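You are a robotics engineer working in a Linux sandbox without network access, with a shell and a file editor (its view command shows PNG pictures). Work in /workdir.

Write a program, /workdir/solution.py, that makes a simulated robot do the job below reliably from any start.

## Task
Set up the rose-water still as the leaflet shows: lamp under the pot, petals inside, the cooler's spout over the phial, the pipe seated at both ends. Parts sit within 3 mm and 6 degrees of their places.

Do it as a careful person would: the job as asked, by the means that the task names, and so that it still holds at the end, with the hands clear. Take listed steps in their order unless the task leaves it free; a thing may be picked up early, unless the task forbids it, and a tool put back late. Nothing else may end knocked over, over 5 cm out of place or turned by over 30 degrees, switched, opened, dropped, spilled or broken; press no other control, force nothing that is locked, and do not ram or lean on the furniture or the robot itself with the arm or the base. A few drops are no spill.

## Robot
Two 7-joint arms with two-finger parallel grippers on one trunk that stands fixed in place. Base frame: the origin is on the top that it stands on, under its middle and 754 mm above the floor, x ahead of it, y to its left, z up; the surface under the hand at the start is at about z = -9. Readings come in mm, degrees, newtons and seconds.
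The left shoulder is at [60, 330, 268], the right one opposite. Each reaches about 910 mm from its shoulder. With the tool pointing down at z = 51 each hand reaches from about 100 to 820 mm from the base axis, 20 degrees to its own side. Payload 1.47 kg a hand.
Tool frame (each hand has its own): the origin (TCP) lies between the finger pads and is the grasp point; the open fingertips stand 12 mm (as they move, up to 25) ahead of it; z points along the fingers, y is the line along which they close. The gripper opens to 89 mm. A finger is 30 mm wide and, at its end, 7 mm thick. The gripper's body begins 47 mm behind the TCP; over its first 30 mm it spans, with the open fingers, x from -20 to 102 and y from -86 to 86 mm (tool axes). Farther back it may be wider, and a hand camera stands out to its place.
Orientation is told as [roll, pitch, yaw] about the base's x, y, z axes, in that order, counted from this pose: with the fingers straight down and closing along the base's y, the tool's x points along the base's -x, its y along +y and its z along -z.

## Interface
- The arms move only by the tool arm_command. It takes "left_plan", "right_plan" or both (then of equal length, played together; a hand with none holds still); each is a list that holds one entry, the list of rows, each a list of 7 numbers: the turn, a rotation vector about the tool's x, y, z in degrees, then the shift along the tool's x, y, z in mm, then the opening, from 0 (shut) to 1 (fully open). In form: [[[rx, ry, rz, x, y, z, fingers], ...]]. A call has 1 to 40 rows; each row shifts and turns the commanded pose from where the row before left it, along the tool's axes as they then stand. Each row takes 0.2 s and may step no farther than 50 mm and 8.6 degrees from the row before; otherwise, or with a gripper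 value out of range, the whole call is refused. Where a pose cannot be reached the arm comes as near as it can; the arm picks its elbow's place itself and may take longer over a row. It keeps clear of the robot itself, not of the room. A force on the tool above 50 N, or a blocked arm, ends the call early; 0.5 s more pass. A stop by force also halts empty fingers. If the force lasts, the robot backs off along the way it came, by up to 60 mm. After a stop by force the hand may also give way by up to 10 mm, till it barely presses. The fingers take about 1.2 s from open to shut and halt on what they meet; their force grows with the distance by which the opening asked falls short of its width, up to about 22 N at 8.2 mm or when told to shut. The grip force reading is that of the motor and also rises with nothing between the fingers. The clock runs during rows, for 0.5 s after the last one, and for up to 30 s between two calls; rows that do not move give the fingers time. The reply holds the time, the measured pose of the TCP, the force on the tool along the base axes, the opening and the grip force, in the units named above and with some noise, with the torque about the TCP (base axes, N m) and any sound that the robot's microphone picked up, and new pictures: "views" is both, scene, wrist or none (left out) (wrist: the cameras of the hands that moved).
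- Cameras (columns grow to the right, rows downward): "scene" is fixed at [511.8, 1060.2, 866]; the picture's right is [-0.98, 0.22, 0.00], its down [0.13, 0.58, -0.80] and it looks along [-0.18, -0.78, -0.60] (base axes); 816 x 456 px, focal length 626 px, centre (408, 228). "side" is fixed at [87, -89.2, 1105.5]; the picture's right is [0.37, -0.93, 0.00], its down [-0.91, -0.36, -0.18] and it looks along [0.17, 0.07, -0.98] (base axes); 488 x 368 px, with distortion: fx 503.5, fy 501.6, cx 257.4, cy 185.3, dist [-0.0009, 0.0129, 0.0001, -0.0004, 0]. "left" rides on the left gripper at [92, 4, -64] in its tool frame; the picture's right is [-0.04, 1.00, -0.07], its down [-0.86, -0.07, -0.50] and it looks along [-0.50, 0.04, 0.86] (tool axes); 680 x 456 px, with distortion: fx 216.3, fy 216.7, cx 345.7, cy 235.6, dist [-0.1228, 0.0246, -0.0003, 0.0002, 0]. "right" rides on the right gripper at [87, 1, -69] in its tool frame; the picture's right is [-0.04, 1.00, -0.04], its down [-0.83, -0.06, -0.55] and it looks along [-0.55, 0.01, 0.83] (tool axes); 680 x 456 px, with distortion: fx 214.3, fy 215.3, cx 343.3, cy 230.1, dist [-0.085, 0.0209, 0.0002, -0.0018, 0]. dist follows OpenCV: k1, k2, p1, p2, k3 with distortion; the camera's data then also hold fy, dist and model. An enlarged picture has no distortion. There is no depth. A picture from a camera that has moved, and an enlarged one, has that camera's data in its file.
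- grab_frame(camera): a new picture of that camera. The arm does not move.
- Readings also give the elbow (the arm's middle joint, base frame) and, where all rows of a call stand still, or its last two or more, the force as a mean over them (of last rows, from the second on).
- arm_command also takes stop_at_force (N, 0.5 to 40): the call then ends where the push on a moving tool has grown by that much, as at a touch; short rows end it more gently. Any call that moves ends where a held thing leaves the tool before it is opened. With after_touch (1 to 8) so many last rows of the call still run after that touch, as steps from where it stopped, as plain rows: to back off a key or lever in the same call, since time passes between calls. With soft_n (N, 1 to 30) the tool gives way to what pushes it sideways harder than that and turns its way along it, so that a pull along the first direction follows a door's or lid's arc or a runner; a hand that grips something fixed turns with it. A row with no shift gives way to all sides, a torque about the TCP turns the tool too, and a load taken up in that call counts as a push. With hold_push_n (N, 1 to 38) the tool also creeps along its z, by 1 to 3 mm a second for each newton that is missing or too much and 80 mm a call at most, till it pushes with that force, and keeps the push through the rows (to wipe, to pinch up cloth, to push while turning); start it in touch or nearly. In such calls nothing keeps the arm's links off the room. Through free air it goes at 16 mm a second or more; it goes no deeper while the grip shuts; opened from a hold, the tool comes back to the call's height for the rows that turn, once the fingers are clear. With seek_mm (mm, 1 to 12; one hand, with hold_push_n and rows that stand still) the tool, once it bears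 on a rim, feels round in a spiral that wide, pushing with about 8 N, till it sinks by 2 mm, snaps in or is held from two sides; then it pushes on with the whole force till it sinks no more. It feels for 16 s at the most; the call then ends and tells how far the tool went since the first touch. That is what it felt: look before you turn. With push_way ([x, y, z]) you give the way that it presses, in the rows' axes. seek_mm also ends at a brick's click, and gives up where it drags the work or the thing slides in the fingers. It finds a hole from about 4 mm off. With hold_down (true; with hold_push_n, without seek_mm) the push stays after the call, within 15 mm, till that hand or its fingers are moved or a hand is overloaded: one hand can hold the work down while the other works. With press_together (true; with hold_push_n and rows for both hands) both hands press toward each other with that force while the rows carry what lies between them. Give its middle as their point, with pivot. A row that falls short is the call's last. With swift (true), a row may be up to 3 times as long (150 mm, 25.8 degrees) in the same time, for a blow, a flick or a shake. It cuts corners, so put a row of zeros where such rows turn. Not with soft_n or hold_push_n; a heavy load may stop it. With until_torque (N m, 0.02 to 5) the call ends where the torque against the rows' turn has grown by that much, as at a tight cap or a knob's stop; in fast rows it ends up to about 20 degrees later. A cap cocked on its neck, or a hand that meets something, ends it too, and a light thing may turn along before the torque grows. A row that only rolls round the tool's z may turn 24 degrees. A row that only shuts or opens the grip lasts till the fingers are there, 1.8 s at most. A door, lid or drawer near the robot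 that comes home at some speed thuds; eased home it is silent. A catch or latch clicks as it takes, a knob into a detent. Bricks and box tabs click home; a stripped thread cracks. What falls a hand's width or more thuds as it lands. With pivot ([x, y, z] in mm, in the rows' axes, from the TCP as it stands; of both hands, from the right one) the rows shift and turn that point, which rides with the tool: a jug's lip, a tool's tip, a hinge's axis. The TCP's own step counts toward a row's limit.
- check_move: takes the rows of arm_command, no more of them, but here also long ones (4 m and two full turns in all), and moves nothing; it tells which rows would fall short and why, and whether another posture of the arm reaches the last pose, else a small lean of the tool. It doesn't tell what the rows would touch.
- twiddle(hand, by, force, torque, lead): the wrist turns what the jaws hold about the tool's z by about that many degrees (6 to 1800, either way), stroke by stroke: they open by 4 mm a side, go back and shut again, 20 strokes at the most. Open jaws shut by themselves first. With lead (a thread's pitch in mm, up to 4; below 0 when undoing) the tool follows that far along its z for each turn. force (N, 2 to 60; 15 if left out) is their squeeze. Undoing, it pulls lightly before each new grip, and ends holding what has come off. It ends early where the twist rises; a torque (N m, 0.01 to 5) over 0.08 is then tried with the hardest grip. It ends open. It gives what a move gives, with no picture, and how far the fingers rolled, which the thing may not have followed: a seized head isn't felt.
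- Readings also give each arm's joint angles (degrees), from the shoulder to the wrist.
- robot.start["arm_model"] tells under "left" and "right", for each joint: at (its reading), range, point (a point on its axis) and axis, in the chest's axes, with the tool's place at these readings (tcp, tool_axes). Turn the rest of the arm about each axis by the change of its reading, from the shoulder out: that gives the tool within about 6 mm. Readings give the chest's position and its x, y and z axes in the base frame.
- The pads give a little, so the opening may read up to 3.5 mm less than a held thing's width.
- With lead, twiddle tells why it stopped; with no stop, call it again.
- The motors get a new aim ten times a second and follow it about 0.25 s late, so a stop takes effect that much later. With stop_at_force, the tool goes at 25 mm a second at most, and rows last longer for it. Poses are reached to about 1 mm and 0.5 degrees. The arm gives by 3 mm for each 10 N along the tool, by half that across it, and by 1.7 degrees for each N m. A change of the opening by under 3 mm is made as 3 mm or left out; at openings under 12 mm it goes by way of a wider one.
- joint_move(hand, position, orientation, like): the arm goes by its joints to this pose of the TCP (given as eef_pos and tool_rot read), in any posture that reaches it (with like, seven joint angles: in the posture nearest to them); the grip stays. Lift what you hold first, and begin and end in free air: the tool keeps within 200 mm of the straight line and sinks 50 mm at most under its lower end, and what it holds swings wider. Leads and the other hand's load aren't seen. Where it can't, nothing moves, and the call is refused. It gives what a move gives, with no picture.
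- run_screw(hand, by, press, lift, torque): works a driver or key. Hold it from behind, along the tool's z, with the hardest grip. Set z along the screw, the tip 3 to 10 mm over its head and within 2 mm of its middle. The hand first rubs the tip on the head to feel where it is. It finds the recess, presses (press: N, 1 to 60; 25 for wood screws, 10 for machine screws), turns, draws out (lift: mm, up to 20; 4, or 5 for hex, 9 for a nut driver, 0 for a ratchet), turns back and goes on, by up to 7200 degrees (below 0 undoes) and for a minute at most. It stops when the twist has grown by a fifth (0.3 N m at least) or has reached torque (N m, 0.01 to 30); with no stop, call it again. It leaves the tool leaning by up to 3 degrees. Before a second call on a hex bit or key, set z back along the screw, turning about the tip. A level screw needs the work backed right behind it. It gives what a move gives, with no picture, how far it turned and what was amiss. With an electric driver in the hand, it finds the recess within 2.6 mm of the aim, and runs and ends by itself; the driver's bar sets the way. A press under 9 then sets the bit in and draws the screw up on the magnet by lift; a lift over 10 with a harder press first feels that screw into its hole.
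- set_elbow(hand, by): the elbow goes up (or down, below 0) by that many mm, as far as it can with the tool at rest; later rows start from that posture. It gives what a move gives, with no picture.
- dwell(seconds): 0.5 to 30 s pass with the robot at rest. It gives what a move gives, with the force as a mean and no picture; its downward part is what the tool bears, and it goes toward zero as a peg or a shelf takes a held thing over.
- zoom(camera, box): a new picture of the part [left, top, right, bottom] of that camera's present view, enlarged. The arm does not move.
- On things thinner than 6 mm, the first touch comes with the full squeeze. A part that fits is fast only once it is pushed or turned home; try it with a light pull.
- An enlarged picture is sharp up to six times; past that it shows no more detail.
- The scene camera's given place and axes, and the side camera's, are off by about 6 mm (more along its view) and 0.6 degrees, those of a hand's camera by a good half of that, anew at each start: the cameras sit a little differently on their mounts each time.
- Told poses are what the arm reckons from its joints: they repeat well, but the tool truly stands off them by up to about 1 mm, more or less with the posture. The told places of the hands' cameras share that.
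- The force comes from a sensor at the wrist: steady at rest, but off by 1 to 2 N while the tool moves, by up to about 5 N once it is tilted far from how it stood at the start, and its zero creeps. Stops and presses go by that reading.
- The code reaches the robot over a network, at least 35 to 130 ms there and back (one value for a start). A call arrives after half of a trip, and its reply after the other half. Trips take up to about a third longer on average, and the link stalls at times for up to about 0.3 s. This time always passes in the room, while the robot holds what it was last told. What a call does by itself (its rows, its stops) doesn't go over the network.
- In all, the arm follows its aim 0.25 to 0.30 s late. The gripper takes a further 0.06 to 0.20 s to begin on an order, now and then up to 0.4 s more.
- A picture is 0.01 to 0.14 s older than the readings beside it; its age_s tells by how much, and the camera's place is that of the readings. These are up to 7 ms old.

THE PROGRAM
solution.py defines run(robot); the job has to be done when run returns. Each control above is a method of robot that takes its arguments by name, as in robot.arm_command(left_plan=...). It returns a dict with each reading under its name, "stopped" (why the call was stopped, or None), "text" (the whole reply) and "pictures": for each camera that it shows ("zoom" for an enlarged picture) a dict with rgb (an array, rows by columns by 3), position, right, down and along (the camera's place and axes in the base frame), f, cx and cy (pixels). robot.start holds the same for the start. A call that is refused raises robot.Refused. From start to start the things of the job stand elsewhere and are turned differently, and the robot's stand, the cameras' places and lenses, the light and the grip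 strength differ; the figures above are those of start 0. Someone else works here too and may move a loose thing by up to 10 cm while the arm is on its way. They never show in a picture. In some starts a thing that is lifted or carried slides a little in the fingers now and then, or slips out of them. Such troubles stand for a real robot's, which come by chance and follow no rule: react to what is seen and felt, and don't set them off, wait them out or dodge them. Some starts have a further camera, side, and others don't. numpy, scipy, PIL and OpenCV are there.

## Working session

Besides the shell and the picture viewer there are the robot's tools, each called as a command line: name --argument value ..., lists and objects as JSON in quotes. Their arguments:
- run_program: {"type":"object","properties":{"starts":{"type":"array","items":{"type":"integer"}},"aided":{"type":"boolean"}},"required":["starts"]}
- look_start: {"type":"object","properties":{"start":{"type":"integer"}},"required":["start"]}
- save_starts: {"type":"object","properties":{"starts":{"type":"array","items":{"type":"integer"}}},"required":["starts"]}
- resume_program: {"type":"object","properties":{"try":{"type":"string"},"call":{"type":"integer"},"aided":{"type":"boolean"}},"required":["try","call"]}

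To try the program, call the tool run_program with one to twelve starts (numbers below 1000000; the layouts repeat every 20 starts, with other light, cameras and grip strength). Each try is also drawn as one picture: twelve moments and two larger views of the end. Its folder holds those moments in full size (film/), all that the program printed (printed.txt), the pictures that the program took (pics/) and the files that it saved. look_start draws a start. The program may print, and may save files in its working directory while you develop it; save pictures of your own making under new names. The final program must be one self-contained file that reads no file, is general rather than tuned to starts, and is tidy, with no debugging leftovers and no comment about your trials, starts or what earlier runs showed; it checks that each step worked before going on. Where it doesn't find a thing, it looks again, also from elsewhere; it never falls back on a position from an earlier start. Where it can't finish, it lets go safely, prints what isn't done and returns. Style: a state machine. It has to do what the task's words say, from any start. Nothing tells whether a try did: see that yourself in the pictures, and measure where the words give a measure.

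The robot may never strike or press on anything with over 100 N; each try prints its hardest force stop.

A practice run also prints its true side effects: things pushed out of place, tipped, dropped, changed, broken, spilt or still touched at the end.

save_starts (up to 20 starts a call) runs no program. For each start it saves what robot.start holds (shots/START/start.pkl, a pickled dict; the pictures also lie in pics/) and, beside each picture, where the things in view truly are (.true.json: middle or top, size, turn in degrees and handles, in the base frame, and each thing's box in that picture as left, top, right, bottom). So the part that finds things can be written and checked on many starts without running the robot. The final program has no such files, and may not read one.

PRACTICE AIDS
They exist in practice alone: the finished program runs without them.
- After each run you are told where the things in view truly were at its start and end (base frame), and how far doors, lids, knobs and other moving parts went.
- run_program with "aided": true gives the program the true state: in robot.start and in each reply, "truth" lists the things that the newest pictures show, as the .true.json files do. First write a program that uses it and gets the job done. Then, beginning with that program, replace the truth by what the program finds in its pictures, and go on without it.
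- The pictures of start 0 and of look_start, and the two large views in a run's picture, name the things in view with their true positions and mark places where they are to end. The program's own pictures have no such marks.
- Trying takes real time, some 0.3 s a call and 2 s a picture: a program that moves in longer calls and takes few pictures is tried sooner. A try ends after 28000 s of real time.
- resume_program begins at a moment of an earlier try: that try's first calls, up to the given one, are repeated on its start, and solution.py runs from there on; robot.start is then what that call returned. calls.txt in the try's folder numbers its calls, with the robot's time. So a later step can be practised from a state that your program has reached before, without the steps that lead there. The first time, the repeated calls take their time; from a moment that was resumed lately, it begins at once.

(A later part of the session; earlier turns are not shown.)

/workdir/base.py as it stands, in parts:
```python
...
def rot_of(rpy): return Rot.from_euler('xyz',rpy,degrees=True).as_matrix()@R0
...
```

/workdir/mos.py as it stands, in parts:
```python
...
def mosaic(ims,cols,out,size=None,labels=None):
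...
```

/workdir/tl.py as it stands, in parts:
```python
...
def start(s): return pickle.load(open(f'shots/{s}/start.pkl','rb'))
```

```bash
cd /workdir && cat dims.py dims.json kin.py base.py jm.py tl.py mos.py && cat solution.py | tail -80
```

```text
import json,os
exec(open('src/a_geom.py').read()); exec(open('src/b_shape.py').read()); exec(open('src/d_view.py').read())
D0=dict(
lamp=dict(r=23,r0=23,z1=11.5,r2=17,z2=16.5,rn=8.6,z3=19,z4=33.2,rw=3,z5=37.3),
pot=dict(r0=28,r1=46,z1=13,r2=53.4,z2=32,r3=47,z3=52,rn=28.3,z4=67,z5=97,rt=28.8,z6=99.3,ri=25.3),
basket=dict(r0=18.3,r=19.3,z1=19.8,rf=23.9,z2=22.2,rs=2.9,z3=47,rk=6.2,z4=49.5,z5=61,rt=4.5,z6=63),
dome=dict(r0=23,r=24.2,z1=8.5,rf=28.3,z2=12,r3=23,z3=14,r4=28.3,z4=26,r5=23,z5=40,r6=11.5,z6=47.5,rn=8.6,z7=52,z8=65,rc=6.7,ri=5.2,z9=63.3),
phial=dict(r0=18.4,r=19.2,z1=39,rn=9.7,z2=50,z3=59,rt=10.6,z4=62,ri=7.6),
cooler=dict(r0=26.8,r=27.6,z1=86,rt=28,z2=89,ri=24.5,rn=8.6,z3=98,z4=112.6,rc=6.7,rj=5.2,z5=110.8,za=17.3,xb=55.5,zb=15,xc=59,zc=13.3,xd=60.3,zd=9.5,ze=1,rs=2.9),
pipe=dict(x=64.3,r=4.2,rb=4.6,za=12,z1=34,z2=22,a0=48,a1x=-62.6,a1z=55.5,a2x=-58.5,a2z=60.7,a3x=-52,a3z=62.5,b3x=52,b3z=50.5,b2x=58.5,b2z=47.5,b1x=62.6,b1z=42,b0=35),
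stand=dict(L=286,W=130,H=15,xt=-81,ro=47.5,z0=61,z1=68,rc=42,ri=38.5,z2=65,lo=26.8,li=24.3,lz=20.5,xp=49.5,fr=21,fz=20,sr=10.7,sz=26.5,dz=75.5,dr=32.3,dt=83,po=30.8,pz=90.5,pc=29.6,pi=28.4,xf=110,fo=22.8,fi=20.3,fc=21.5,fh=22.6,g0=55,g1=44,gr=2.8,ga=30))
def build(n,d):
    globals().update({'_'+k:v for k,v in d.items()})
    if n=='lamp': return Shape(1.2).lathe([(0,0,0),(_r0,0,1),(_r,_z1,.6),(_r2,_z2,0),(_rn,_z3,.3),(_rn,_z4,.8),(_rw,_z4,.6),(_rw,_z5,.3),(0,_z5,0)])
    if n=='pot': return Shape(2).lathe([(0,0,0),(_r0,0,.5),(_r1,_z1,0),(_r2,_z2,0),(_r3,_z3,0),(_rn,_z4,.4),(_rn,_z5,0),(_rt,_z6,.6),(_ri,_z6,1),(_ri,70,0),(0,70,0)])
    if n=='basket': return Shape(1.2).lathe([(0,0,0),(_r0,0,.5),(_r,1.5,0),(_r,_z1,.3),(_rf,_z1,.5),(_rf,_z2,.5),(_rs,_z2,0),(_rs,_z3,0),(_rk,_z4,0),(_rk,_z5,0),(_rt,_z6,.4),(0,_z6,0)])
    if n=='dome': return Shape(1.3).lathe([(0,0,0),(_r0,0,.5),(_r,1.5,0),(_r,_z1,.3),(_rf,_z1,.5),(_rf,_z2,.6),(_r3,_z3,.2),(_r4,_z4,0),(_r5,_z5,0),(_r6,_z6,.3),(_rn,_z7,.6),(_rn,_z8,.7),(_rc,_z8,.4),(_ri,_z9,1),(_ri,52,0),(0,52,0)])
    if n=='phial': return Shape(1.2).lathe([(0,0,0),(_r0,0,.5),(_r,1.5,0),(_r,_z1,.5),(_rn,_z2,.3),(_rn,_z3,0),(_rt,_z4,.6),(_ri,_z4,.8),(_ri,45,0),(0,45,0)])
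    if n=='cooler': return Shape(1.6).lathe([(0,0,0),(_r0,0,.5),(_r,1.5,0),(_r,_z1,0),(_rt,_z2,.5),(_ri,_z2,1),(_ri,60,0),(0,60,0)]).lathe([(0,_z3,0),(_rn,_z3,.5),(_rn,_z4,.7),(_rc,_z4,.4),(_rj,_z5,1),(_rj,100,0),(0,100,0)]).tube([(27,0,_za),(_xb,0,_zb),(_xc,0,_zc),(_xd,0,_zd),(_xd,0,_ze)],_rs)
    if n=='pipe': return Shape(1.5).tube([(-_x,0,_z1),(-_x,0,_a0),(_a1x,0,_a1z),(_a2x,0,_a2z),(_a3x,0,_a3z),(_b3x,0,_b3z),(_b2x,0,_b2z),(_b1x,0,_b1z),(_x,0,_b0),(_x,0,_z2)],_r).lathe([(_rb,27,0),(_rb,_z1,1),(0,_z1,0)],(-_x,0,0)).lathe([(_rb,15,0),(_rb,_z2,1),(0,_z2,0)],(_x,0,0))
    if n=='stand':
        S=Shape(2.5).slab(_L,_W,_H)
        S.lathe([(43,_z0,0),(_ro,_z0,.3),(_ro,_z1,.3),(_rc,_z1,.1),(_ri,_z2,.3),(_ri,_z0,.3),(43,_z0,0)],(_xt,0,0))
        S.lathe([(_lo+1,_H,0),(_lo,_H,.5),(_lo,_lz,.3),(_li,_lz,.3),(_li,_H,.5),(0,_H,0)],(_xt,0,0),weight=.7)
        S.lathe([(0,_H,0),(_fr,_H,0),(_fr,_fz,.5),(_sr,_sz,.3),(_sr,_dz,0),(_dr,_dz,0),(_dr,_dt,.3),(_po,_dt,0)],(_xp,0,0),weight=.4)
        S.lathe([(_po+1,_dt,0),(_po,_dt,.4),(_po,_pz,1),(_pc,_pz,0),(_pi,_pz-1.5,1),(_pi,_dt,.4),(0,_dt,0)],(_xp,0,0))
        S.lathe([(_fo+1,_H,0),(_fo,_H,.2),(_fo,_fh,1),(_fc,_fh,0),(_fi,_fh-1.5,1),(_fi,_H,.3),(0,_H,0)],(_xf,0,0))
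        for a in (_ga,_ga+120,_ga+240):
            o=rz(a)@X; S.tube([_xt*X+_g0*o+_H*Z,_xt*X+_g1*o+_z0*Z],_gr,weight=.6)
        return S
NAMES=dict(lamp='spirit lamp',pot='copper still pot',basket='petal basket',dome='onion dome',phial='blue phial',cooler='coil cooler',pipe='swan-neck pipe',stand='still stand')
def campose(z): return Pose(np.stack([z['right'],z['down'],z['along']],1),z['position'])
def draw(view,shape,pose,s,im=None,up=2,shown=None,col=None):
    if im is None: im=cv2.resize((255*(view.rgb[...,::-1]/255.)**.75).astype(np.uint8),None,fx=up,fy=up,interpolation=cv2.INTER_CUBIC)
    P,T,w=shape.outline(pose.inv(view.camera.t)/s,1500)
    W=pose(P*s); k=(shown or view.shows)(W)
    for p,ww in zip(view.project(W[k]),w[k]):
        cv2.circle(im,tuple(int(v) for v in ((p+.5)*up-.5)*16),20 if up>1 else 8,col or ((0,255,0) if ww>=.7 else (255,255,0)),-1,cv2.LINE_AA,4)
    return im
{"lamp": {"r": 22.97, "r0": 22.74, "z1": 12.86, "r2": 18.17, "z2": 16.7, "rn": 8.61, "z3": 18.65, "z4": 33.03, "rw": 2.87, "z5": 36.89}, "pot": {"r0": 24.35, "r1": 47.89, "z1": 17.16, "r2": 53.34, "z2": 36.56, "r3": 47.78, "z3": 53.14, "rn": 27.82, "z4": 69.0, "z5": 97.44, "rt": 28.39, "z6": 99.69, "ri": 26.08}, "basket": {"r0": 17.58, "r": 19.12, "z1": 20.77, "rf": 23.93, "z2": 23.65, "rs": 2.86, "z3": 47.54, "rk": 6.2, "z4": 50.51, "z5": 61.0, "rt": 4.76, "z6": 62.96}, "dome": {"r0": 22.96, "r": 24.24, "z1": 11.51, "rf": 28.25, "z2": 14.5, "r3": 24.57, "z3": 12.12, "r4": 27.93, "z4": 27.4, "r5": 23.9, "z5": 38.27, "r6": 11.63, "z6": 48.56, "rn": 8.62, "z7": 51.87, "z8": 65.33, "rc": 6.72, "ri": 5.34, "z9": 63.74}, "phial": {"r0": 18.94, "r": 19.09, "z1": 39.54, "rn": 9.38, "z2": 50.0, "z3": 59.25, "rt": 10.54, "z4": 61.7, "ri": 7.53}, "cooler": {"r0": 26.69, "r": 26.69, "z1": 86.95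, "rt": 27.68, "z2": 90.39, "ri": 23.65, "rn": 8.67, "z3": 98.93, "z4": 112.46, "rc": 6.65, "rj": 5.26, "z5": 110.89, "za": 17.3, "xb": 53.67, "zb": 16.3, "xc": 58.49, "zc": 13.25, "xd": 59.54, "zd": 9.6, "ze": 1.0, "rs": 2.63}, "pipe": {"x": 64.84, "r": 4.09, "rb": 4.53, "za": 12, "z1": 34.66, "z2": 20.61, "a0": 49.44, "a1x": -63.41, "a1z": 55.92, "a2x": -58.68, "a2z": 60.47, "a3x": -52.94, "a3z": 62.25, "b3x": 53.18, "b3z": 51.04, "b2x": 58.74, "b2z": 48.38, "b1x": 63.45, "b1z": 42.26, "b0": 35.7}, "stand": {"L": 286, "W": 129.49, "H": 16.35, "xt": -81.24, "ro": 45.76, "z0": 63.34, "z1": 68.89, "rc": 40.93, "ri": 38.15, "z2": 66.05, "lo": 25.82, "li": 24.35, "lz": 22.82, "xp": 47.8, "fr": 20.98, "fz": 22.11, "sr": 10.28, "sz": 28.61, "dz": 78.49, "dr": 31.36, "dt": 84.19, "po": 29.59, "pz": 91.35, "pc": 29.92, "pi": 27.28, "xf": 107.03, "fo": 22.13, "fi": 20.05, "fc": 22.22, "fh": 23.95, "g0": 54.13, "g1": 43.72, "gr": 2.67, "ga": -29.95}}import numpy as np
SHOULDER={'left':np.array([60.,330.,268.]),'right':np.array([60.,-330.,268.])}
SIGN={'left':np.array([-1,1,-1,1,-1,1,-1.]),'right':np.ones(7)}
LIM=np.array([[-175.0, 175.0], [-116.0, 118.0], [-175.0, 175.0], [-3.0, 181.0], [-175.0, 175.0], [-95.0, 178.0], [-175.0, 175.0]])
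UP=np.array([52.5,0,293.]); FORE=np.array([-77.5,0,342.5]); WR=np.array([-76.,0,97.]); TOOL=150.
def rz(a):
    a=np.radians(a); c,s=np.cos(a),np.sin(a); R=np.zeros(np.shape(a)+(3,3)); R[...,0,0]=R[...,1,1]=c; R[...,1,0]=s; R[...,0,1]=-s; R[...,2,2]=1; return R
def ry(a):
    a=np.radians(a); c,s=np.cos(a),np.sin(a); R=np.zeros(np.shape(a)+(3,3)); R[...,0,0]=R[...,2,2]=c; R[...,0,2]=s; R[...,2,0]=-s; R[...,1,1]=1; return R
def fk(h,q):
    q=np.asarray(q)*SIGN[h]
    R3=rz(q[...,0])@ry(q[...,1])@rz(q[...,2]); E=SHOULDER[h]+R3@UP
    R4=R3@ry(q[...,3]); W=E+R4@FORE
    R6=R4@rz(q[...,4])@ry(q[...,5]); F=W+R6@WR
    R=R6@rz(q[...,6]+180)
    return F+R[...,2]*TOOL,R,E,W
def wrap(a): return (a+180)%360-180
def ik_all(h,p,R,j7=np.arange(-170,171,1.)):
    j7=np.concatenate([j7,j7]); br=np.repeat([1,-1],len(j7)//2)
    R6=R@rz(-j7-180)
    d=p-R[:,2]*TOOL-R6@WR-SHOULDER[h]; D=np.linalg.norm(d,axis=1)
    a,b=np.linalg.norm(UP),np.linalg.norm(FORE)
    with np.errstate(invalid='ignore'):
        j4=np.degrees(np.arccos((D*D-a*a-b*b)/(2*a*b))+np.arctan2(UP[0],UP[2])-np.arctan2(FORE[0],FORE[2]))
        d4=FORE+ry(-j4)@UP
        d6=np.einsum('nij,ni->nj',R6,d)
        j6=np.degrees(np.arctan2(-d6[:,0],d6[:,2])+br*np.arccos(d4[:,2]/np.hypot(d6[:,0],d6[:,2])))
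    d5=np.einsum('nij,nj->ni',ry(j6),d6)
    j5=np.degrees(np.arctan2(0,d4[:,0])-np.arctan2(d5[:,1],d5[:,0]))
    R3=R6@ry(-j6)@rz(-j5)@ry(-j4)
    j2=np.degrees(np.arccos(np.clip(R3[:,2,2],-1,1))); j1=np.degrees(np.arctan2(R3[:,1,2],R3[:,0,2])); j3=np.degrees(np.arctan2(R3[:,2,1],-R3[:,2,0]))
    fl=np.abs(j3)>90
    q=np.stack([wrap(j1+180*fl),np.where(fl,-j2,j2),wrap(j3+180*fl),j4,wrap(j5),wrap(j6),j7],1)
    ok=np.all((q>LIM[:,0]+2)&(q<LIM[:,1]-2),1)
    return q[ok]*SIGN[h]
def ik(h,p,R):
    q=ik_all(h,np.array(p,float),R)
    if not len(q): return None
    _,_,E,W=fk(h,q)
    n=np.cross(E-SHOULDER[h],W-SHOULDER[h]); n/=np.linalg.norm(n,axis=1)[:,None]
    cost=(np.degrees(np.arcsin(n[:,2]))/20)**2+(q[:,2]/60)**2+(q[:,4]/120)**2+(np.maximum(0,450-E[:,2])/30)**2+(np.maximum(0,8-np.minimum(q-LIM[:,0],LIM[:,1]-q))**2).sum(1)/10
    return q[np.argmin(cost)]
import numpy as np, cv2, pickle, time
from scipy.spatial.transform import Rotation as Rot
R0=np.diag([-1.,1.,-1.])
def rot_of(rpy): return Rot.from_euler('xyz',rpy,degrees=True).as_matrix()@R0
def rpy_of(R): return Rot.from_matrix(R@R0).as_euler('xyz',degrees=True)
class Arm:
    def __init__(s,robot,h):
        s.r=robot; s.h=h; s.last=robot.start
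        s.p=np.array(robot.start[h+'_eef_pos'],float); s.R=rot_of(robot.start[h+'_tool_rot']); s.g=min(1,robot.start[h+'_width']/88.9)
    def rows(s,p,R,g,step=45,turn=8):
        p=np.array(p,float)
        rv=Rot.from_matrix(s.R.T@R).as_rotvec()
        n=max(1,int(np.ceil(max(np.linalg.norm(p-s.p)/step,np.degrees(np.linalg.norm(rv))/turn))))
        out=[];Rc=s.R
        for i in range(n):
            d=Rc.T@((p-s.p)/n)
            out.append([*map(float,np.degrees(rv/n)),*map(float,d),float(g)])
            Rc=Rc@Rot.from_rotvec(rv/n).as_matrix()
        return out
    def go(s,p=None,R=None,g=None,step=45,turn=8,hold=0,**kw):
        p=s.p if p is None else np.array(p,float); R=s.R if R is None else R; g=s.g if g is None else g
        rows=s.rows(p,R,g,step,turn)+[[0,0,0,0,0,0,float(g)]]*hold
        while rows:
            o=s.r.arm_command(**{s.h+'_plan':[rows[:40]]},**kw); rows=rows[40:]
            if o['stopped']: break
        s.last=o; s.g=g
        if o['stopped']:
            s.p=np.array(o[s.h+'_eef_pos']); s.R=rot_of(o[s.h+'_tool_rot'])
        else: s.p=p; s.R=R
        print(s.h,'to',np.round(p,1),np.round(rpy_of(R),1),'->',o[s.h+'_eef_pos'],o[s.h+'_tool_rot'],o[s.h+'_joint angles'],'F',o[s.h+'_force'],'w',o[s.h+'_width'],o['stopped'],o['clock'])
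        return o
def project(c,P):
    P=np.atleast_2d(np.asarray(P,float))-c['position']
    z=P@c['along']; x=P@c['right']/z; y=P@c['down']/z
    if 'dist' in c:
        k1,k2,p1,p2,k3=c['dist']; r2=x*x+y*y; q=1+k1*r2+k2*r2**2+k3*r2**3
        x,y=x*q+2*p1*x*y+p2*(r2+2*x*x), y*q+p1*(r2+2*y*y)+2*p2*x*y
    return np.stack([c['f']*x+c['cx'],c.get('fy',c['f'])*y+c['cy']],1)
def mount(robot,h):
    c=robot.start['pictures'][h]; p=np.array(robot.start[h+'_eef_pos']); R=rot_of(robot.start[h+'_tool_rot'])
    return R.T@(c['position']-p), R.T@np.stack([c['right'],c['down'],c['along']],1)
def cam_now(robot,A):
    t,M=mount(robot,A.h); c=dict(robot.start['pictures'][A.h])
    p=np.array(A.last[A.h+'_eef_pos']); R=rot_of(A.last[A.h+'_tool_rot'])
    c['position']=p+R@t; c['right'],c['down'],c['along']=(R@M).T
    return c
def zoom_at(robot,name,c,P,rad):
    u,v=project(c,P)[0]; H,W=c['rgb'].shape[:2]
    d=(np.array(P)-c['position'])@c['along']
    hh=max(H/12,min(H/2,c['f']*rad/d)); hw=hh*W/H
    u=np.clip(u,hw,W-hw); v=np.clip(v,hh,H-hh)
    o=robot.zoom(camera=name,box=[int(u-hw),int(v-hh),int(u+hw),int(v+hh)])
    return o['pictures']['zoom']
def look_pose(robot,h,target,dist,elev,az):
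    t,M=mount(robot,h)
    R=rot_of([0,elev-60,az])
    e,a=np.radians([elev,az])
    d=np.array([np.cos(e)*np.cos(a),np.cos(e)*np.sin(a),-np.sin(e)])
    return np.array(target)-dist*d-R@t,R
def jm(A,p,R,q=None,quiet=False):
    q=ik(A.h,p,R) if q is None else q
    if q is None: print('no ik',p); return False
    try: o=A.r.joint_move(hand=A.h,position=[float(x) for x in p],orientation=[float(x) for x in rpy_of(R)],like=[float(x) for x in q])
    except A.r.Refused as e: print('refused',np.round(p),np.round(rpy_of(R)),np.round(q),e); return False
    A.last=o; A.p=np.array(p,float); A.R=R
    if not quiet or o['stopped']: print(A.h,'jm',np.round(p),np.round(rpy_of(R)),np.round(q),'->',o[A.h+'_eef_pos'],o[A.h+'_tool_rot'],np.round(o[A.h+'_joint angles']),o['stopped'],o['clock'])
    return True
import json,glob,pickle,numpy as np
def truth(s):
    T={}
    for f in glob.glob(f'shots/{s}/pics/*.true.json'):
        for t in json.load(open(f))['things']: T[t['name']]=t
    return T
def start(s): return pickle.load(open(f'shots/{s}/start.pkl','rb'))
import cv2,numpy as np,sys
def mosaic(ims,cols,out,size=None,labels=None):
    ims=[cv2.imread(i) if isinstance(i,str) else i for i in ims]
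    size=size or (ims[0].shape[1],ims[0].shape[0])
    o=[]
    for k,i in enumerate(ims):
        s=min(size[0]/i.shape[1],size[1]/i.shape[0])
        j=cv2.resize(i,None,fx=s,fy=s,interpolation=cv2.INTER_AREA if s<1 else cv2.INTER_CUBIC)[:size[1],:size[0]]
        c=np.zeros((size[1],size[0],3),np.uint8); c[:j.shape[0],:j.shape[1]]=j
        if labels: cv2.putText(c,str(labels[k]),(4,16),0,0.55,(0,0,0),3); cv2.putText(c,str(labels[k]),(4,16),0,0.55,(0,255,255),1)
        o.append(c)
    while len(o)%cols: o.append(np.zeros_like(o[0]))
    cv2.imwrite(out,np.vstack([np.hstack(o[i:i+cols]) for i in range(0,len(o),cols)]))
if __name__=='__main__':
    cols=int(sys.argv[1]); w,h=map(int,sys.argv[2].split('x'))
    mosaic(sys.argv[3:],cols,'w/m.png',(w,h),[f.split('/')[-1][:-4] for f in sys.argv[3:]])
    e,a=np.radians([elev,az])
    d=np.array([np.cos(e)*np.cos(a),np.cos(e)*np.sin(a),-np.sin(e)])
    return np.array(target)-dist*d-R@t,R
import numpy as np
SHOULDER={'left':np.array([60.,330.,268.]),'right':np.array([60.,-330.,268.])}
SIGN={'left':np.array([-1,1,-1,1,-1,1,-1.]),'right':np.ones(7)}
LIM=np.array([[-175.0, 175.0], [-116.0, 118.0], [-175.0, 175.0], [-3.0, 181.0], [-175.0, 175.0], [-95.0, 178.0], [-175.0, 175.0]])
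UP=np.array([52.5,0,293.]); FORE=np.array([-77.5,0,342.5]); WR=np.array([-76.,0,97.]); TOOL=150.
def rz(a):
    a=np.radians(a); c,s=np.cos(a),np.sin(a); R=np.zeros(np.shape(a)+(3,3)); R[...,0,0]=R[...,1,1]=c; R[...,1,0]=s; R[...,0,1]=-s; R[...,2,2]=1; return R
def ry(a):
    a=np.radians(a); c,s=np.cos(a),np.sin(a); R=np.zeros(np.shape(a)+(3,3)); R[...,0,0]=R[...,2,2]=c; R[...,0,2]=s; R[...,2,0]=-s; R[...,1,1]=1; return R
def fk(h,q):
    q=np.asarray(q)*SIGN[h]
    R3=rz(q[...,0])@ry(q[...,1])@rz(q[...,2]); E=SHOULDER[h]+R3@UP
    R4=R3@ry(q[...,3]); W=E+R4@FORE
    R6=R4@rz(q[...,4])@ry(q[...,5]); F=W+R6@WR
    R=R6@rz(q[...,6]+180)
    return F+R[...,2]*TOOL,R,E,W
def wrap(a): return (a+180)%360-180
def ik_all(h,p,R,j7=np.arange(-170,171,1.)):
    j7=np.concatenate([j7,j7]); br=np.repeat([1,-1],len(j7)//2)
    R6=R@rz(-j7-180)
    d=p-R[:,2]*TOOL-R6@WR-SHOULDER[h]; D=np.linalg.norm(d,axis=1)
    a,b=np.linalg.norm(UP),np.linalg.norm(FORE)
    with np.errstate(invalid='ignore'):
        j4=np.degrees(np.arccos((D*D-a*a-b*b)/(2*a*b))+np.arctan2(UP[0],UP[2])-np.arctan2(FORE[0],FORE[2]))
        d4=FORE+ry(-j4)@UP
        d6=np.einsum('nij,ni->nj',R6,d)
        j6=np.degrees(np.arctan2(-d6[:,0],d6[:,2])+br*np.arccos(d4[:,2]/np.hypot(d6[:,0],d6[:,2])))
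    d5=np.einsum('nij,nj->ni',ry(j6),d6)
    j5=np.degrees(np.arctan2(0,d4[:,0])-np.arctan2(d5[:,1],d5[:,0]))
    R3=R6@ry(-j6)@rz(-j5)@ry(-j4)
    j2=np.degrees(np.arccos(np.clip(R3[:,2,2],-1,1))); j1=np.degrees(np.arctan2(R3[:,1,2],R3[:,0,2])); j3=np.degrees(np.arctan2(R3[:,2,1],-R3[:,2,0]))
    fl=np.abs(j3)>90
    q=np.stack([wrap(j1+180*fl),np.where(fl,-j2,j2),wrap(j3+180*fl),j4,wrap(j5),wrap(j6),j7],1)
    ok=np.all((q>LIM[:,0]+2)&(q<LIM[:,1]-2),1)
    return q[ok]*SIGN[h]
def ik(h,p,R):
    q=ik_all(h,np.array(p,float),R)
    if not len(q): return None
    _,_,E,W=fk(h,q)
    n=np.cross(E-SHOULDER[h],W-SHOULDER[h]); n/=np.linalg.norm(n,axis=1)[:,None]
    cost=(np.degrees(np.arcsin(n[:,2]))/20)**2+(q[:,2]/60)**2+(q[:,4]/120)**2+(np.maximum(0,450-E[:,2])/30)**2+(np.maximum(0,8-np.minimum(q-LIM[:,0],LIM[:,1]-q))**2).sum(1)/10
    return q[np.argmin(cost)]
def jm(A,p,R,q=None,quiet=False):
    q=ik(A.h,p,R) if q is None else q
    if q is None: print('no ik',p); return False
    try: o=A.r.joint_move(hand=A.h,position=[float(x) for x in p],orientation=[float(x) for x in rpy_of(R)],like=[float(x) for x in q])
    except A.r.Refused as e: print('refused',np.round(p),np.round(rpy_of(R)),np.round(q),e); return False
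    A.last=o; A.p=np.array(p,float); A.R=R
    if not quiet or o['stopped']: print(A.h,'jm',np.round(p),np.round(rpy_of(R)),np.round(q),'->',o[A.h+'_eef_pos'],o[A.h+'_tool_rot'],np.round(o[A.h+'_joint angles']),o['stopped'],o['clock'])
    return True
def zoom_dir(robot,h,x,y,half):
    c=robot.start['pictures'][h]; H,W=c['rgb'].shape[:2]
    u=c['cx']+c['f']*x; v=c['cy']+c['f']*y; hh=c['f']*half; hw=hh*W/H
    return robot.zoom(camera=h,box=[int(u-hw),int(v-hh),int(u+hw),int(v+hh)])['pictures']['zoom']
def run(robot):
    A={'left':Arm(robot,'left'),'right':Arm(robot,'right')}
    T={t['name']:t for t in robot.start['truth']}
    D=[]
    def rec(tag,a,z): D.append((tag,a.h,z,a.last[a.h+'_eef_pos'],a.last[a.h+'_tool_rot'],a.last[a.h+'_width']))
    for h,s in (('left',1),('right',-1)):
        jm(A[h],[340,400*s,350],rot_of([0,0,180]),quiet=True)
        A[h].last=robot.dwell(seconds=.5); rec('survey',A[h],zoom_dir(robot,h,0,-.15,.55))
        jm(A[h],[220,607*s,350],rot_of([0,0,-120*s]),quiet=True)
    for h,s in (('left',1),('right',-1)):
        a=A[h]
        jm(a,[340,110*s,350],rot_of([0,0,180]),quiet=True)
        a.last=robot.dwell(seconds=.5); rec('survey',a,zoom_dir(robot,h,0,-.15,.55))
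        o=robot.grab_frame(camera=h); rec('wide',a,o['pictures'][h]); T.update({t['name']:t for t in o['truth']})
        c=np.array(T['still stand']['centre'])
        for az in (90*s,-90*s):
            R=rot_of([0,0,az]); p=c+R[:,0]*25+[0,0,190]
            if jm(a,p,R,quiet=True):
                a.last=robot.dwell(seconds=.5); rec('stand',a,zoom_at(robot,h,cam_now(robot,a),c,125)); rec('fingers',a,zoom_dir(robot,h,0,.4,.42))
        a.last=robot.arm_command(**{h+'_plan':[[[0,0,0,0,0,0,.3]]*3]}); rec('fingers',a,zoom_dir(robot,h,0,.35,.25))
        jm(a,[220,607*s,350],rot_of([0,0,-120*s]),quiet=True)
    st={k:v for k,v in robot.start.items() if k!='pictures'}; st['pictures']={h:robot.start['pictures'][h] for h in A}
    pickle.dump((D,T,st),open('survey.pkl','wb'))
```

```bash
cd /workdir && cat > w/v1.py <<'E'
import pickle,sys; sys.path.insert(0,'.')
from mos import *
ims=[];lab=[]
for s in (40,41):
    D,T,st=pickle.load(open(f'runs/008_start{s}/survey.pkl','rb'))
    for d in D:
        if d[0] in('survey','wide'): ims.append(d[2]['rgb'][...,::-1].copy()); lab.append(f'{s} {d[0]} {d[1]} f={d[2]["f"]:.0f}')
mosaic(ims,3,'w/m.png',(620,416),lab)
E
python3 w/v1.py && echo ok
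```

```text
ok
```

View /workdir/w/m.png

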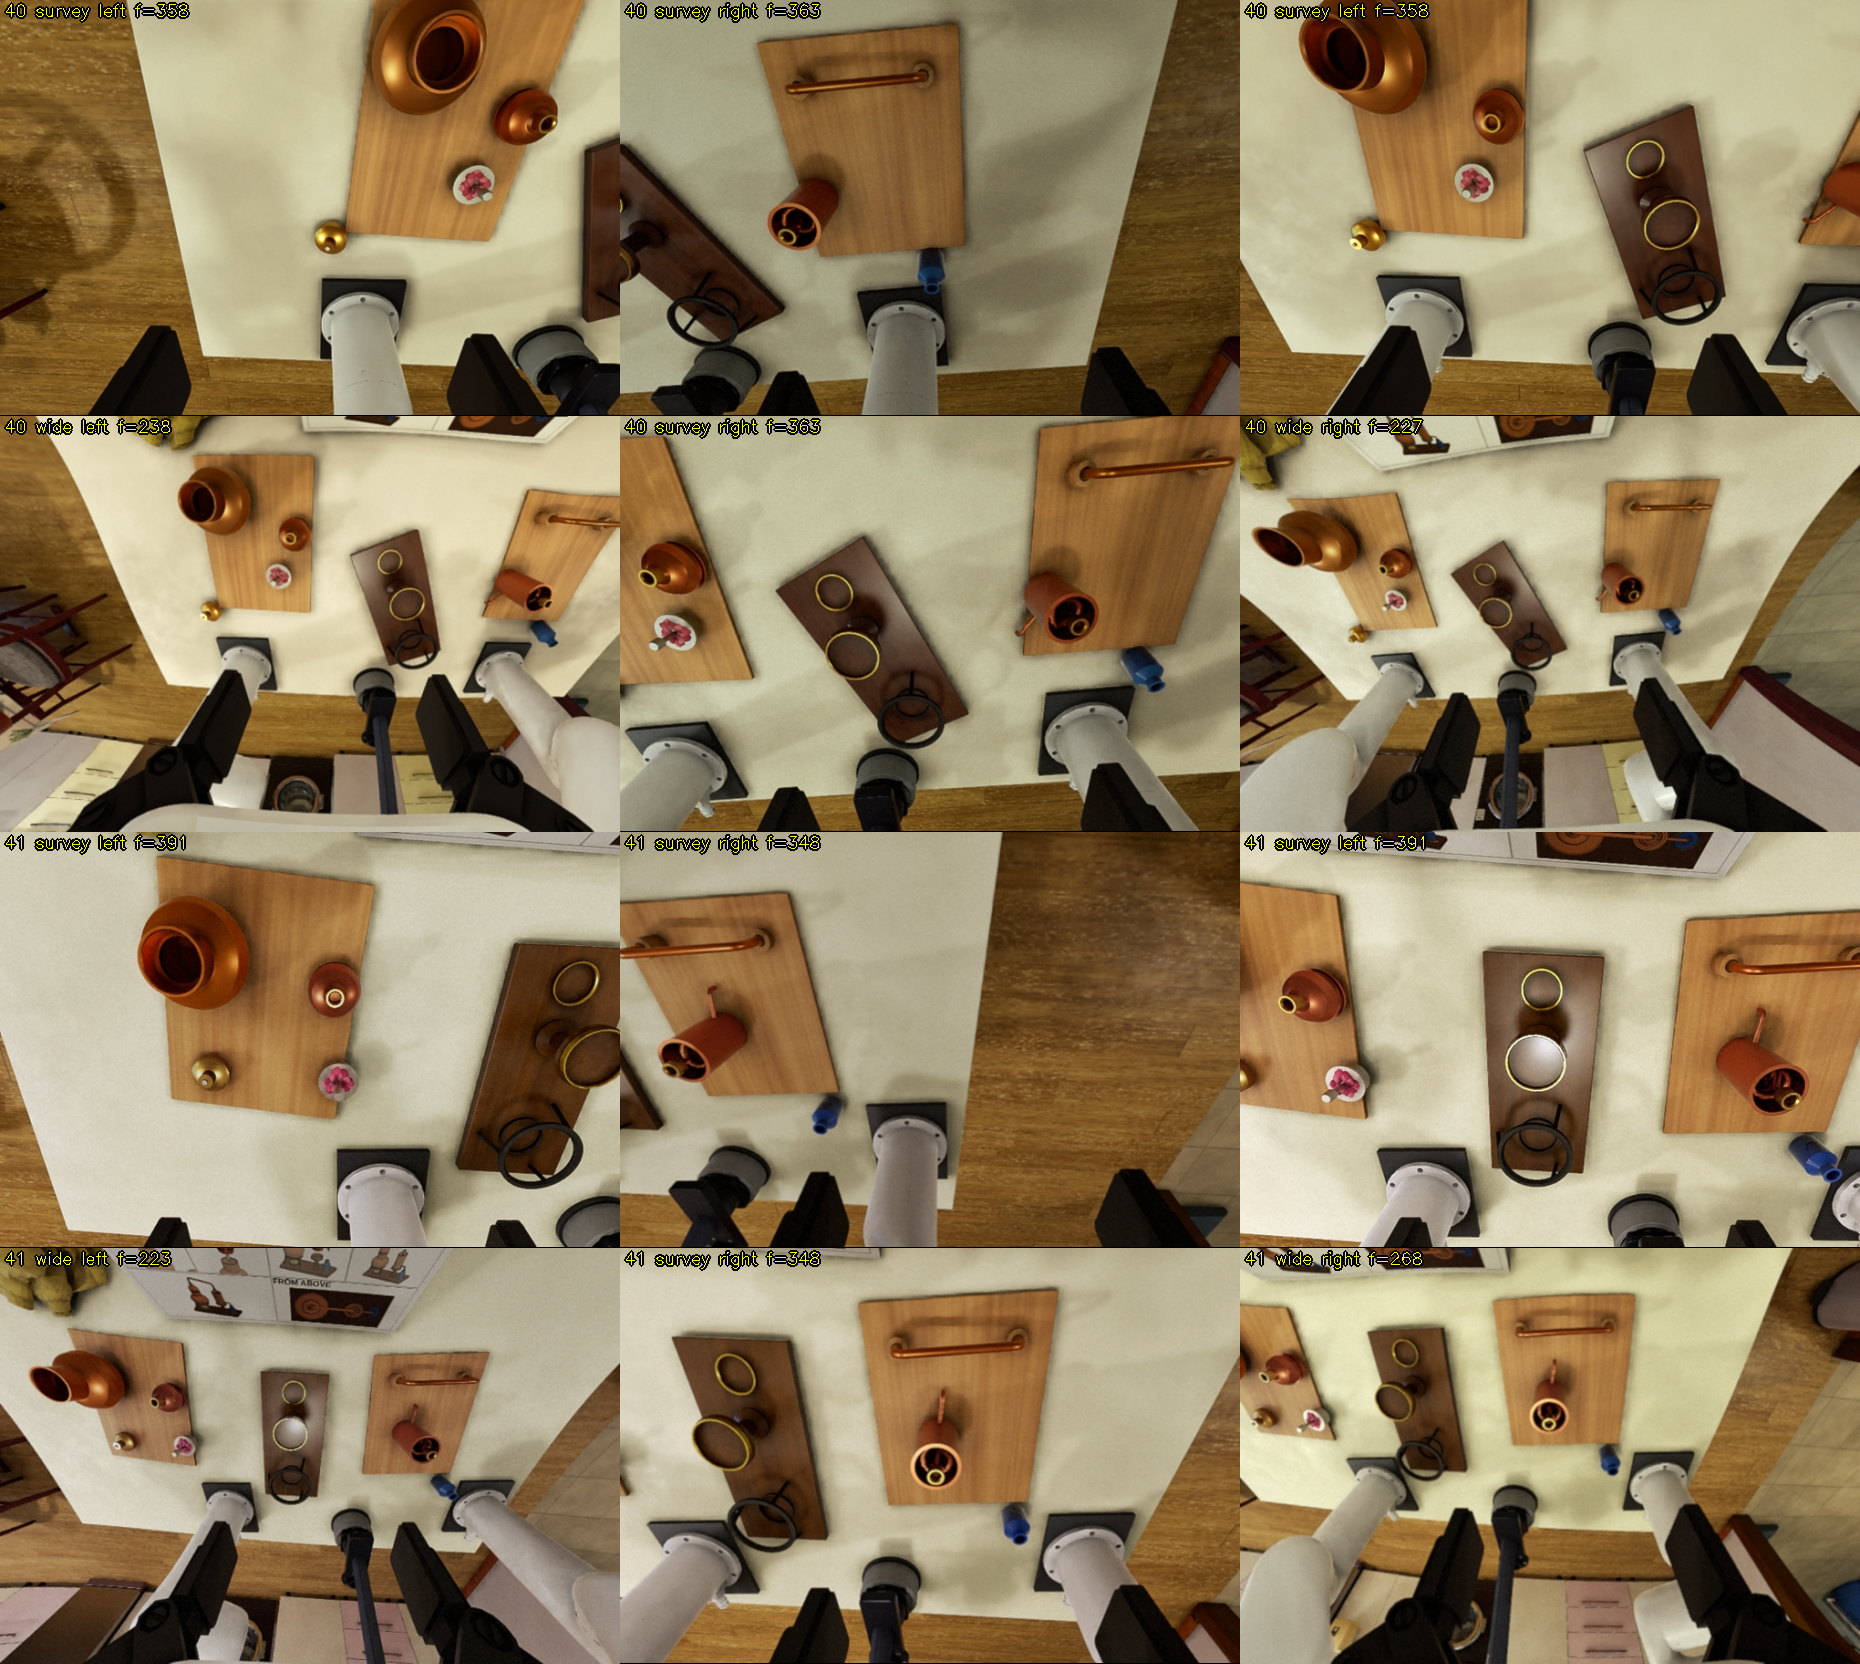

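```bash
cd /workdir && cat > w/v2.py <<'E'
import sys; sys.path.insert(0,'.')
from tl import *
from base import *
np.set_printoptions(precision=1,suppress=True,linewidth=200)
st=start(1); print(st.keys()); print(st['arm_model']['left'])
for s in range(0,40,2):
    st=start(s); o=[s]
    for h in('left','right'):
        m=st['arm_model'][h]; j=m['joints'] if 'joints' in m else m
        c=st['pictures'][h]; p=np.array(st[h+'_eef_pos']); R=rot_of(st[h+'_tool_rot'])
        t=R.T@(c['position']-p); M=R.T@np.stack([c['right'],c['down'],c['along']],1)
        o+=[j[1]['point'],t,np.degrees([np.arctan2(-M[0,2],M[2,2]),np.arcsin(M[1,2]),np.arcsin(M[1,1])]),round(c['f']),c['rgb'].shape[:2]]
    print(*o)
E
python3 w/v2.py
```

```text
dict_keys(['stopped', 'text', 'clock', 'left_eef_pos', 'left_tool_rot', 'left_force', 'left_wrist_torque', 'left_width', 'left_grip_force', 'left_joint angles', 'left_elbow', 'right_eef_pos', 'right_tool_rot', 'right_force', 'right_wrist_torque', 'right_width', 'right_grip_force', 'right_joint angles', 'right_elbow', 'chest position', 'chest axes', 'pictures', 'arm_model'])
{'at': [78.68, -52.16, -41.18, 124.02, -31.6, 98.56, -134.77], 'range': [[-175.0, 175.0], [-116.0, 118.0], [-175.0, 175.0], [-3.0, 181.0], [-175.0, 175.0], [-95.0, 178.0], [-175.0, 175.0]], 'point': [[60.0, 330.0, 0.0], [60.0, 330.0, 0.0], [14.6, 556.9, 179.8], [53.2, 539.9, 211.0], [313.9, 335.4, 327.4], [313.9, 335.4, 327.4], [367.4, 281.3, 230.4]], 'axis': [[0.0, 0.0, -1.0], [0.9806, 0.1963, 0.0], [0.155, -0.7743, -0.6135], [0.6587, 0.5438, -0.52], [-0.697, 0.7013, -0.1494], [0.7095, 0.7047, -0.0023], [0.0012, 0.002, 1.0]], 'slides': [False, False, False, False, False, False, False], 'tcp': [367.2, 281.0, 80.6], 'tool_axes': [[-1.0, -0.0006, 0.0012], [-0.0006, 1.0, -0.002],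 [-0.0012, -0.002, -1.0]]}Traceback (most recent call last):
  File "/workdir/w/v2.py", line 12, in <module>
    o+=[j[1]['point'],t,np.degrees([np.arctan2(-M[0,2],M[2,2]),np.arcsin(M[1,2]),np.arcsin(M[1,1])]),round(c['f']),c['rgb'].shape[:2]]
        ~^^^
KeyError: 1
```

```bash
cd /workdir && sed -i "s/j\[1\]\['point'\]/j['point'][1]/; s/^st=start(1).*//" w/v2.py && sed -i "s/    print(\*o)/    print(*o,st['chest position'])/" w/v2.py && python3 w/v2.py
```

```text
0 [60.0, 330.0, 0.0] [ 91.1   3.5 -64.2] [30.1  2.1 -4.2] 216 (456, 680) [60.0, -330.0, 0.0] [ 87.5   1.2 -69.1] [33.5  0.6 -3.6] 214 (456, 680) [0.3, 0.1, 268.1]
2 [60.0, 330.0, 0.0] [ 86.8  -0.5 -66.9] [31.9  3.2  5.8] 226 (456, 680) [60.0, -330.0, 0.0] [ 84.8   1.2 -64.8] [30.7  2.6  0.8] 230 (456, 680) [0.1, 0.1, 267.9]
4 [60.0, 330.0, 0.0] [ 88.   -6.1 -66.9] [31.3  3.4  3.6] 233 (456, 680) [60.0, -330.0, 0.0] [ 93.8   3.6 -68.9] [35.7  3.8 -3.9] 239 (456, 680) [0.2, -0.0, 268.0]
6 [60.0, 330.0, 0.0] [ 90.9   3.3 -63.7] [31.   2.4  3.8] 259 (456, 680) [60.0, -330.0, 0.0] [ 86.8   2.7 -67.6] [35.7 -3.1 -0.5] 221 (456, 680) [0.1, -0.0, 267.9]
8 [60.0, 330.0, 0.0] [ 92.3  -1.  -65.5] [34.2 -2.  -2. ] 230 (456, 680) [60.0, -330.0, 0.0] [ 90.1  -4.2 -63.8] [29.9  2.9 -0.7] 243 (456, 680) [-0.0, 0.0, 268.0]
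10 [60.0, 330.0, 0.0] [ 86.7   3.6 -64.4] [33.1 -1.4 -4.9] 233 (456, 680) [60.0, -330.0, 0.0] [ 88.4  -1.3 -65.7] [35.8  2.2 -2.5] 259 (456, 680) [0.1, -0.1, 268.2]
12 [60.0, 330.0, 0.0] [ 88.2   4.1 -68.4] [31.1  0.5  5. ] 252 (456, 680) [60.0, -330.0, 0.0] [ 91.6  -1.2 -69.5] [34.8 -0.2 -1.8] 254 (456, 680) [-0.0, -0.2, 267.9]
14 [60.0, 330.0, 0.0] [ 89.5   4.3 -63.4] [29.8 -1.2  4. ] 223 (456, 680) [60.0, -330.0, 0.0] [ 92.9   1.4 -67.8] [27.8  3.4 -1.1] 232 (456, 680) [0.1, -0.0, 268.0]
16 [60.0, 330.0, 0.0] [ 86.6   2.5 -64.3] [27.7 -4.   1.4] 228 (456, 680) [60.0, -330.0, 0.0] [ 91.   -0.6 -67.5] [28.  -2.4  2.3] 229 (456, 680) [-0.1, 0.1, 268.0]
18 [60.0, 330.0, 0.0] [ 87.7  -6.3 -62.7] [28.8  1.2 -0.3] 240 (456, 680) [60.0, -330.0, 0.0] [ 95.2  -2.7 -68.2] [27.3  3.3 -4.8] 238 (456, 680) [0.1, -0.1, 268.0]
20 [60.0, 330.0, 0.0] [ 84.8   1.1 -63.1] [35.4  2.7  3.1] 240 (456, 680) [60.0, -330.0, 0.0] [ 87.3   1.3 -67.3] [27.6 -3.8  0.3] 350 (456, 680) [-0.1, -0.1, 267.9]
22 [60.0, 330.0, 0.0] [ 87.9  -3.8 -59.1] [26.4  0.8 -5.2] 243 (456, 680) [60.0, -330.0, 0.0] [ 87.9   1.3 -64.7] [34.5 -3.5 -1.6] 259 (456, 680) [0.1, -0.0, 268.0]
24 [60.0, 330.0, 0.0] [ 86.3  -4.7 -66.6] [28.3 -3.2  5.2] 242 (456, 680) [60.0, -330.0, 0.0] [ 87.8   5.7 -65.9] [26.1 -0.6 -3.6] 222 (456, 680) [0.0, 0.0, 268.2]
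26 [60.0, 330.0, 0.0] [ 86.1  -5.1 -67.1] [30.8 -3.7  2.6] 206 (456, 680) [60.0, -330.0, 0.0] [ 84.1   6.1 -64.3] [35.7  1.5 -1. ] 255 (456, 680) [-0.2, -0.1, 268.0]
28 [60.0, 330.0, 0.0] [ 88.6   2.6 -63.8] [29.4 -2.1  2.5] 222 (456, 680) [60.0, -330.0, 0.0] [ 87.5  -0.4 -64.4] [31.4  1.4  3.5] 225 (456, 680) [-0.0, 0.1, 268.1]
30 [60.0, 330.0, 0.0] [ 88.2   1.1 -63. ] [29.4  3.7  4.5] 245 (456, 680) [60.0, -330.0, 0.0] [ 87.8   0.7 -68.7] [30.3  1.8 -5.7] 256 (456, 680) [0.1, 0.2, 268.0]
32 [60.0, 330.0, 0.0] [ 82.7   3.8 -63.7] [30.3 -2.3 -5.9] 228 (456, 680) [60.0, -330.0, 0.0] [ 90.7   4.3 -64.6] [31.8  1.   4.1] 209 (456, 680) [0.1, -0.1, 268.1]
34 [60.0, 330.0, 0.0] [ 83.1  -4.1 -63.7] [30.2  0.5 -6. ] 239 (456, 680) [60.0, -330.0, 0.0] [ 87.8  -4.1 -66.8] [29.  -2.  -4.2] 238 (456, 680) [0.0, -0.1, 267.9]
36 [60.0, 330.0, 0.0] [ 89.7  -6.4 -66. ] [29.6  0.   3.5] 258 (456, 680) [60.0, -330.0, 0.0] [ 94.    1.1 -67.3] [29.2 -1.7 -1.6] 233 (456, 680) [0.2, -0.1, 268.0]
38 [60.0, 330.0, 0.0] [ 90.1   4.3 -63.6] [29.  -0.9  2.1] 208 (456, 680) [60.0, -330.0, 0.0] [ 89.3   1.4 -65.6] [33.4  3.5  3.8] 219 (456, 680) [0.0, -0.1, 267.9]
```

```bash
cd /workdir && python3 - <<'E'
from tl import *
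L=[]
for s in range(40):
    st=start(s)
    for h in('left','right'):
        c=st['pictures'][h]; L.append((round(c['f']),s,h,c['rgb'].shape[:2],c.get('model'),np.round(c.get('dist',0),3)))
L.sort(key=lambda a:a[0]); print(*L[:2],*L[-12:],sep='\n')
for s in (43,46,54,56):
    for f in sorted(glob.glob(f'runs/008_start{s}/pics/000_*t.json')):
        j=json.load(open(f)); print(f,{k:j[k] for k in j if k in('f','fy','cx','cy','dist','model','size','width','height')})
E
cat > w/v1.py <<'E'
import pickle,sys; sys.path.insert(0,'.')
from mos import *
ims=[];lab=[]
for s in (42,):
    D,T,st=pickle.load(open(f'runs/008_start{s}/survey.pkl','rb'))
    for d in D:
        if d[0] in('stand','fingers'): ims.append(d[2]['rgb'][...,::-1].copy()); lab.append(f'{s} {d[0]} {d[1]} f={d[2]["f"]:.0f}')
mosaic(ims,4,'w/m.png',(470,316),lab)
E
python3 w/v1.py && echo ok
```

```text
(197, 39, 'left', (456, 680), 'radial', array([-0.08 ,  0.017,  0.   ,  0.002,  0.   ]))
(206, 26, 'left', (456, 680), 'radial', array([-0.082,  0.018, -0.001,  0.001,  0.   ]))
(258, 36, 'left', (456, 680), 'radial', array([-0.134,  0.034,  0.002,  0.001,  0.   ]))
(259, 6, 'left', (456, 680), 'radial', array([-0.13 ,  0.027, -0.002, -0.001,  0.   ]))
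(259, 10, 'right', (456, 680), 'radial', array([-0.143,  0.058, -0.002,  0.   ,  0.   ]))
(259, 22, 'right', (456, 680), 'radial', array([-0.138,  0.037,  0.002, -0.001,  0.   ]))
(259, 35, 'left', (456, 680), 'radial', array([-0.115,  0.017,  0.001, -0.   ,  0.   ]))
(264, 17, 'right', (456, 680), 'radial', array([-0.093,  0.017,  0.   , -0.001,  0.   ]))
(269, 9, 'right', (456, 680), 'radial', array([-0.132,  0.021, -0.001, -0.001,  0.   ]))
(270, 23, 'left', (456, 680), 'radial', array([-0.067,  0.006, -0.   , -0.001,  0.   ]))
(274, 11, 'left', (456, 680), 'radial', array([-0.113,  0.012, -0.   ,  0.001,  0.   ]))
(281, 19, 'right', (456, 680), 'radial', array([-0.136,  0.022,  0.001,  0.002,  0.   ]))
(316, 33, 'left', (456, 680), 'radial', array([-0.108,  0.009,  0.   ,  0.001,  0.   ]))
(350, 20, 'right', (456, 680), 'radial', array([-0.139,  0.01 , -0.   , -0.001,  0.   ]))
runs/008_start43/pics/000_left.json {'f': 292.7, 'cx': 340.7, 'cy': 224.5, 'fy': 293.6, 'dist': [-0.1045, 0.0098, 0.0013, -0.0002, 0], 'model': 'radial'}
runs/008_start43/pics/000_right.json {'f': 262.8, 'cx': 337.7, 'cy': 238.7, 'fy': 262.7, 'dist': [-0.0997, 0.0097, 0.0021, 0.0009, 0], 'model': 'radial'}
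runs/008_start46/pics/000_left.json {'f': 291.1, 'cx': 342.2, 'cy': 228.4, 'fy': 291.0, 'dist': [-0.1371, 0.0145, -0.0006, 0.0006, 0], 'model': 'radial'}
runs/008_start46/pics/000_right.json {'f': 273.1, 'cx': 338.7, 'cy': 225.4, 'fy': 272.5, 'dist': [-0.1208, 0.0137, 0.0009, 0.0013, 0], 'model': 'radial'}
runs/008_start54/pics/000_left.json {'f': 274.9, 'cx': 342.3, 'cy': 231.9, 'fy': 276.1, 'dist': [-0.1293, 0.0201, -0.0007, 0.0016, 0], 'model': 'radial'}
runs/008_start54/pics/000_right.json {'f': 249.0, 'cx': 336.0, 'cy': 235.3, 'fy': 248.5, 'dist': [-0.1404, 0.0245, 0.0001, 0.0008, 0], 'model': 'radial'}
runs/008_start56/pics/000_left.json {'f': 252.0, 'cx': 340.1, 'cy': 235.8, 'fy': 252.2, 'dist': [-0.1037, 0.0127, 0.0006, -0.0, 0], 'model': 'radial'}
runs/008_start56/pics/000_right.json {'f': 305.1, 'cx': 337.3, 'cy': 226.2, 'fy': 306.3, 'dist': [-0.0675, -0.0033, 0.0002, 0.0005, 0], 'model': 'radial'}
ok
```

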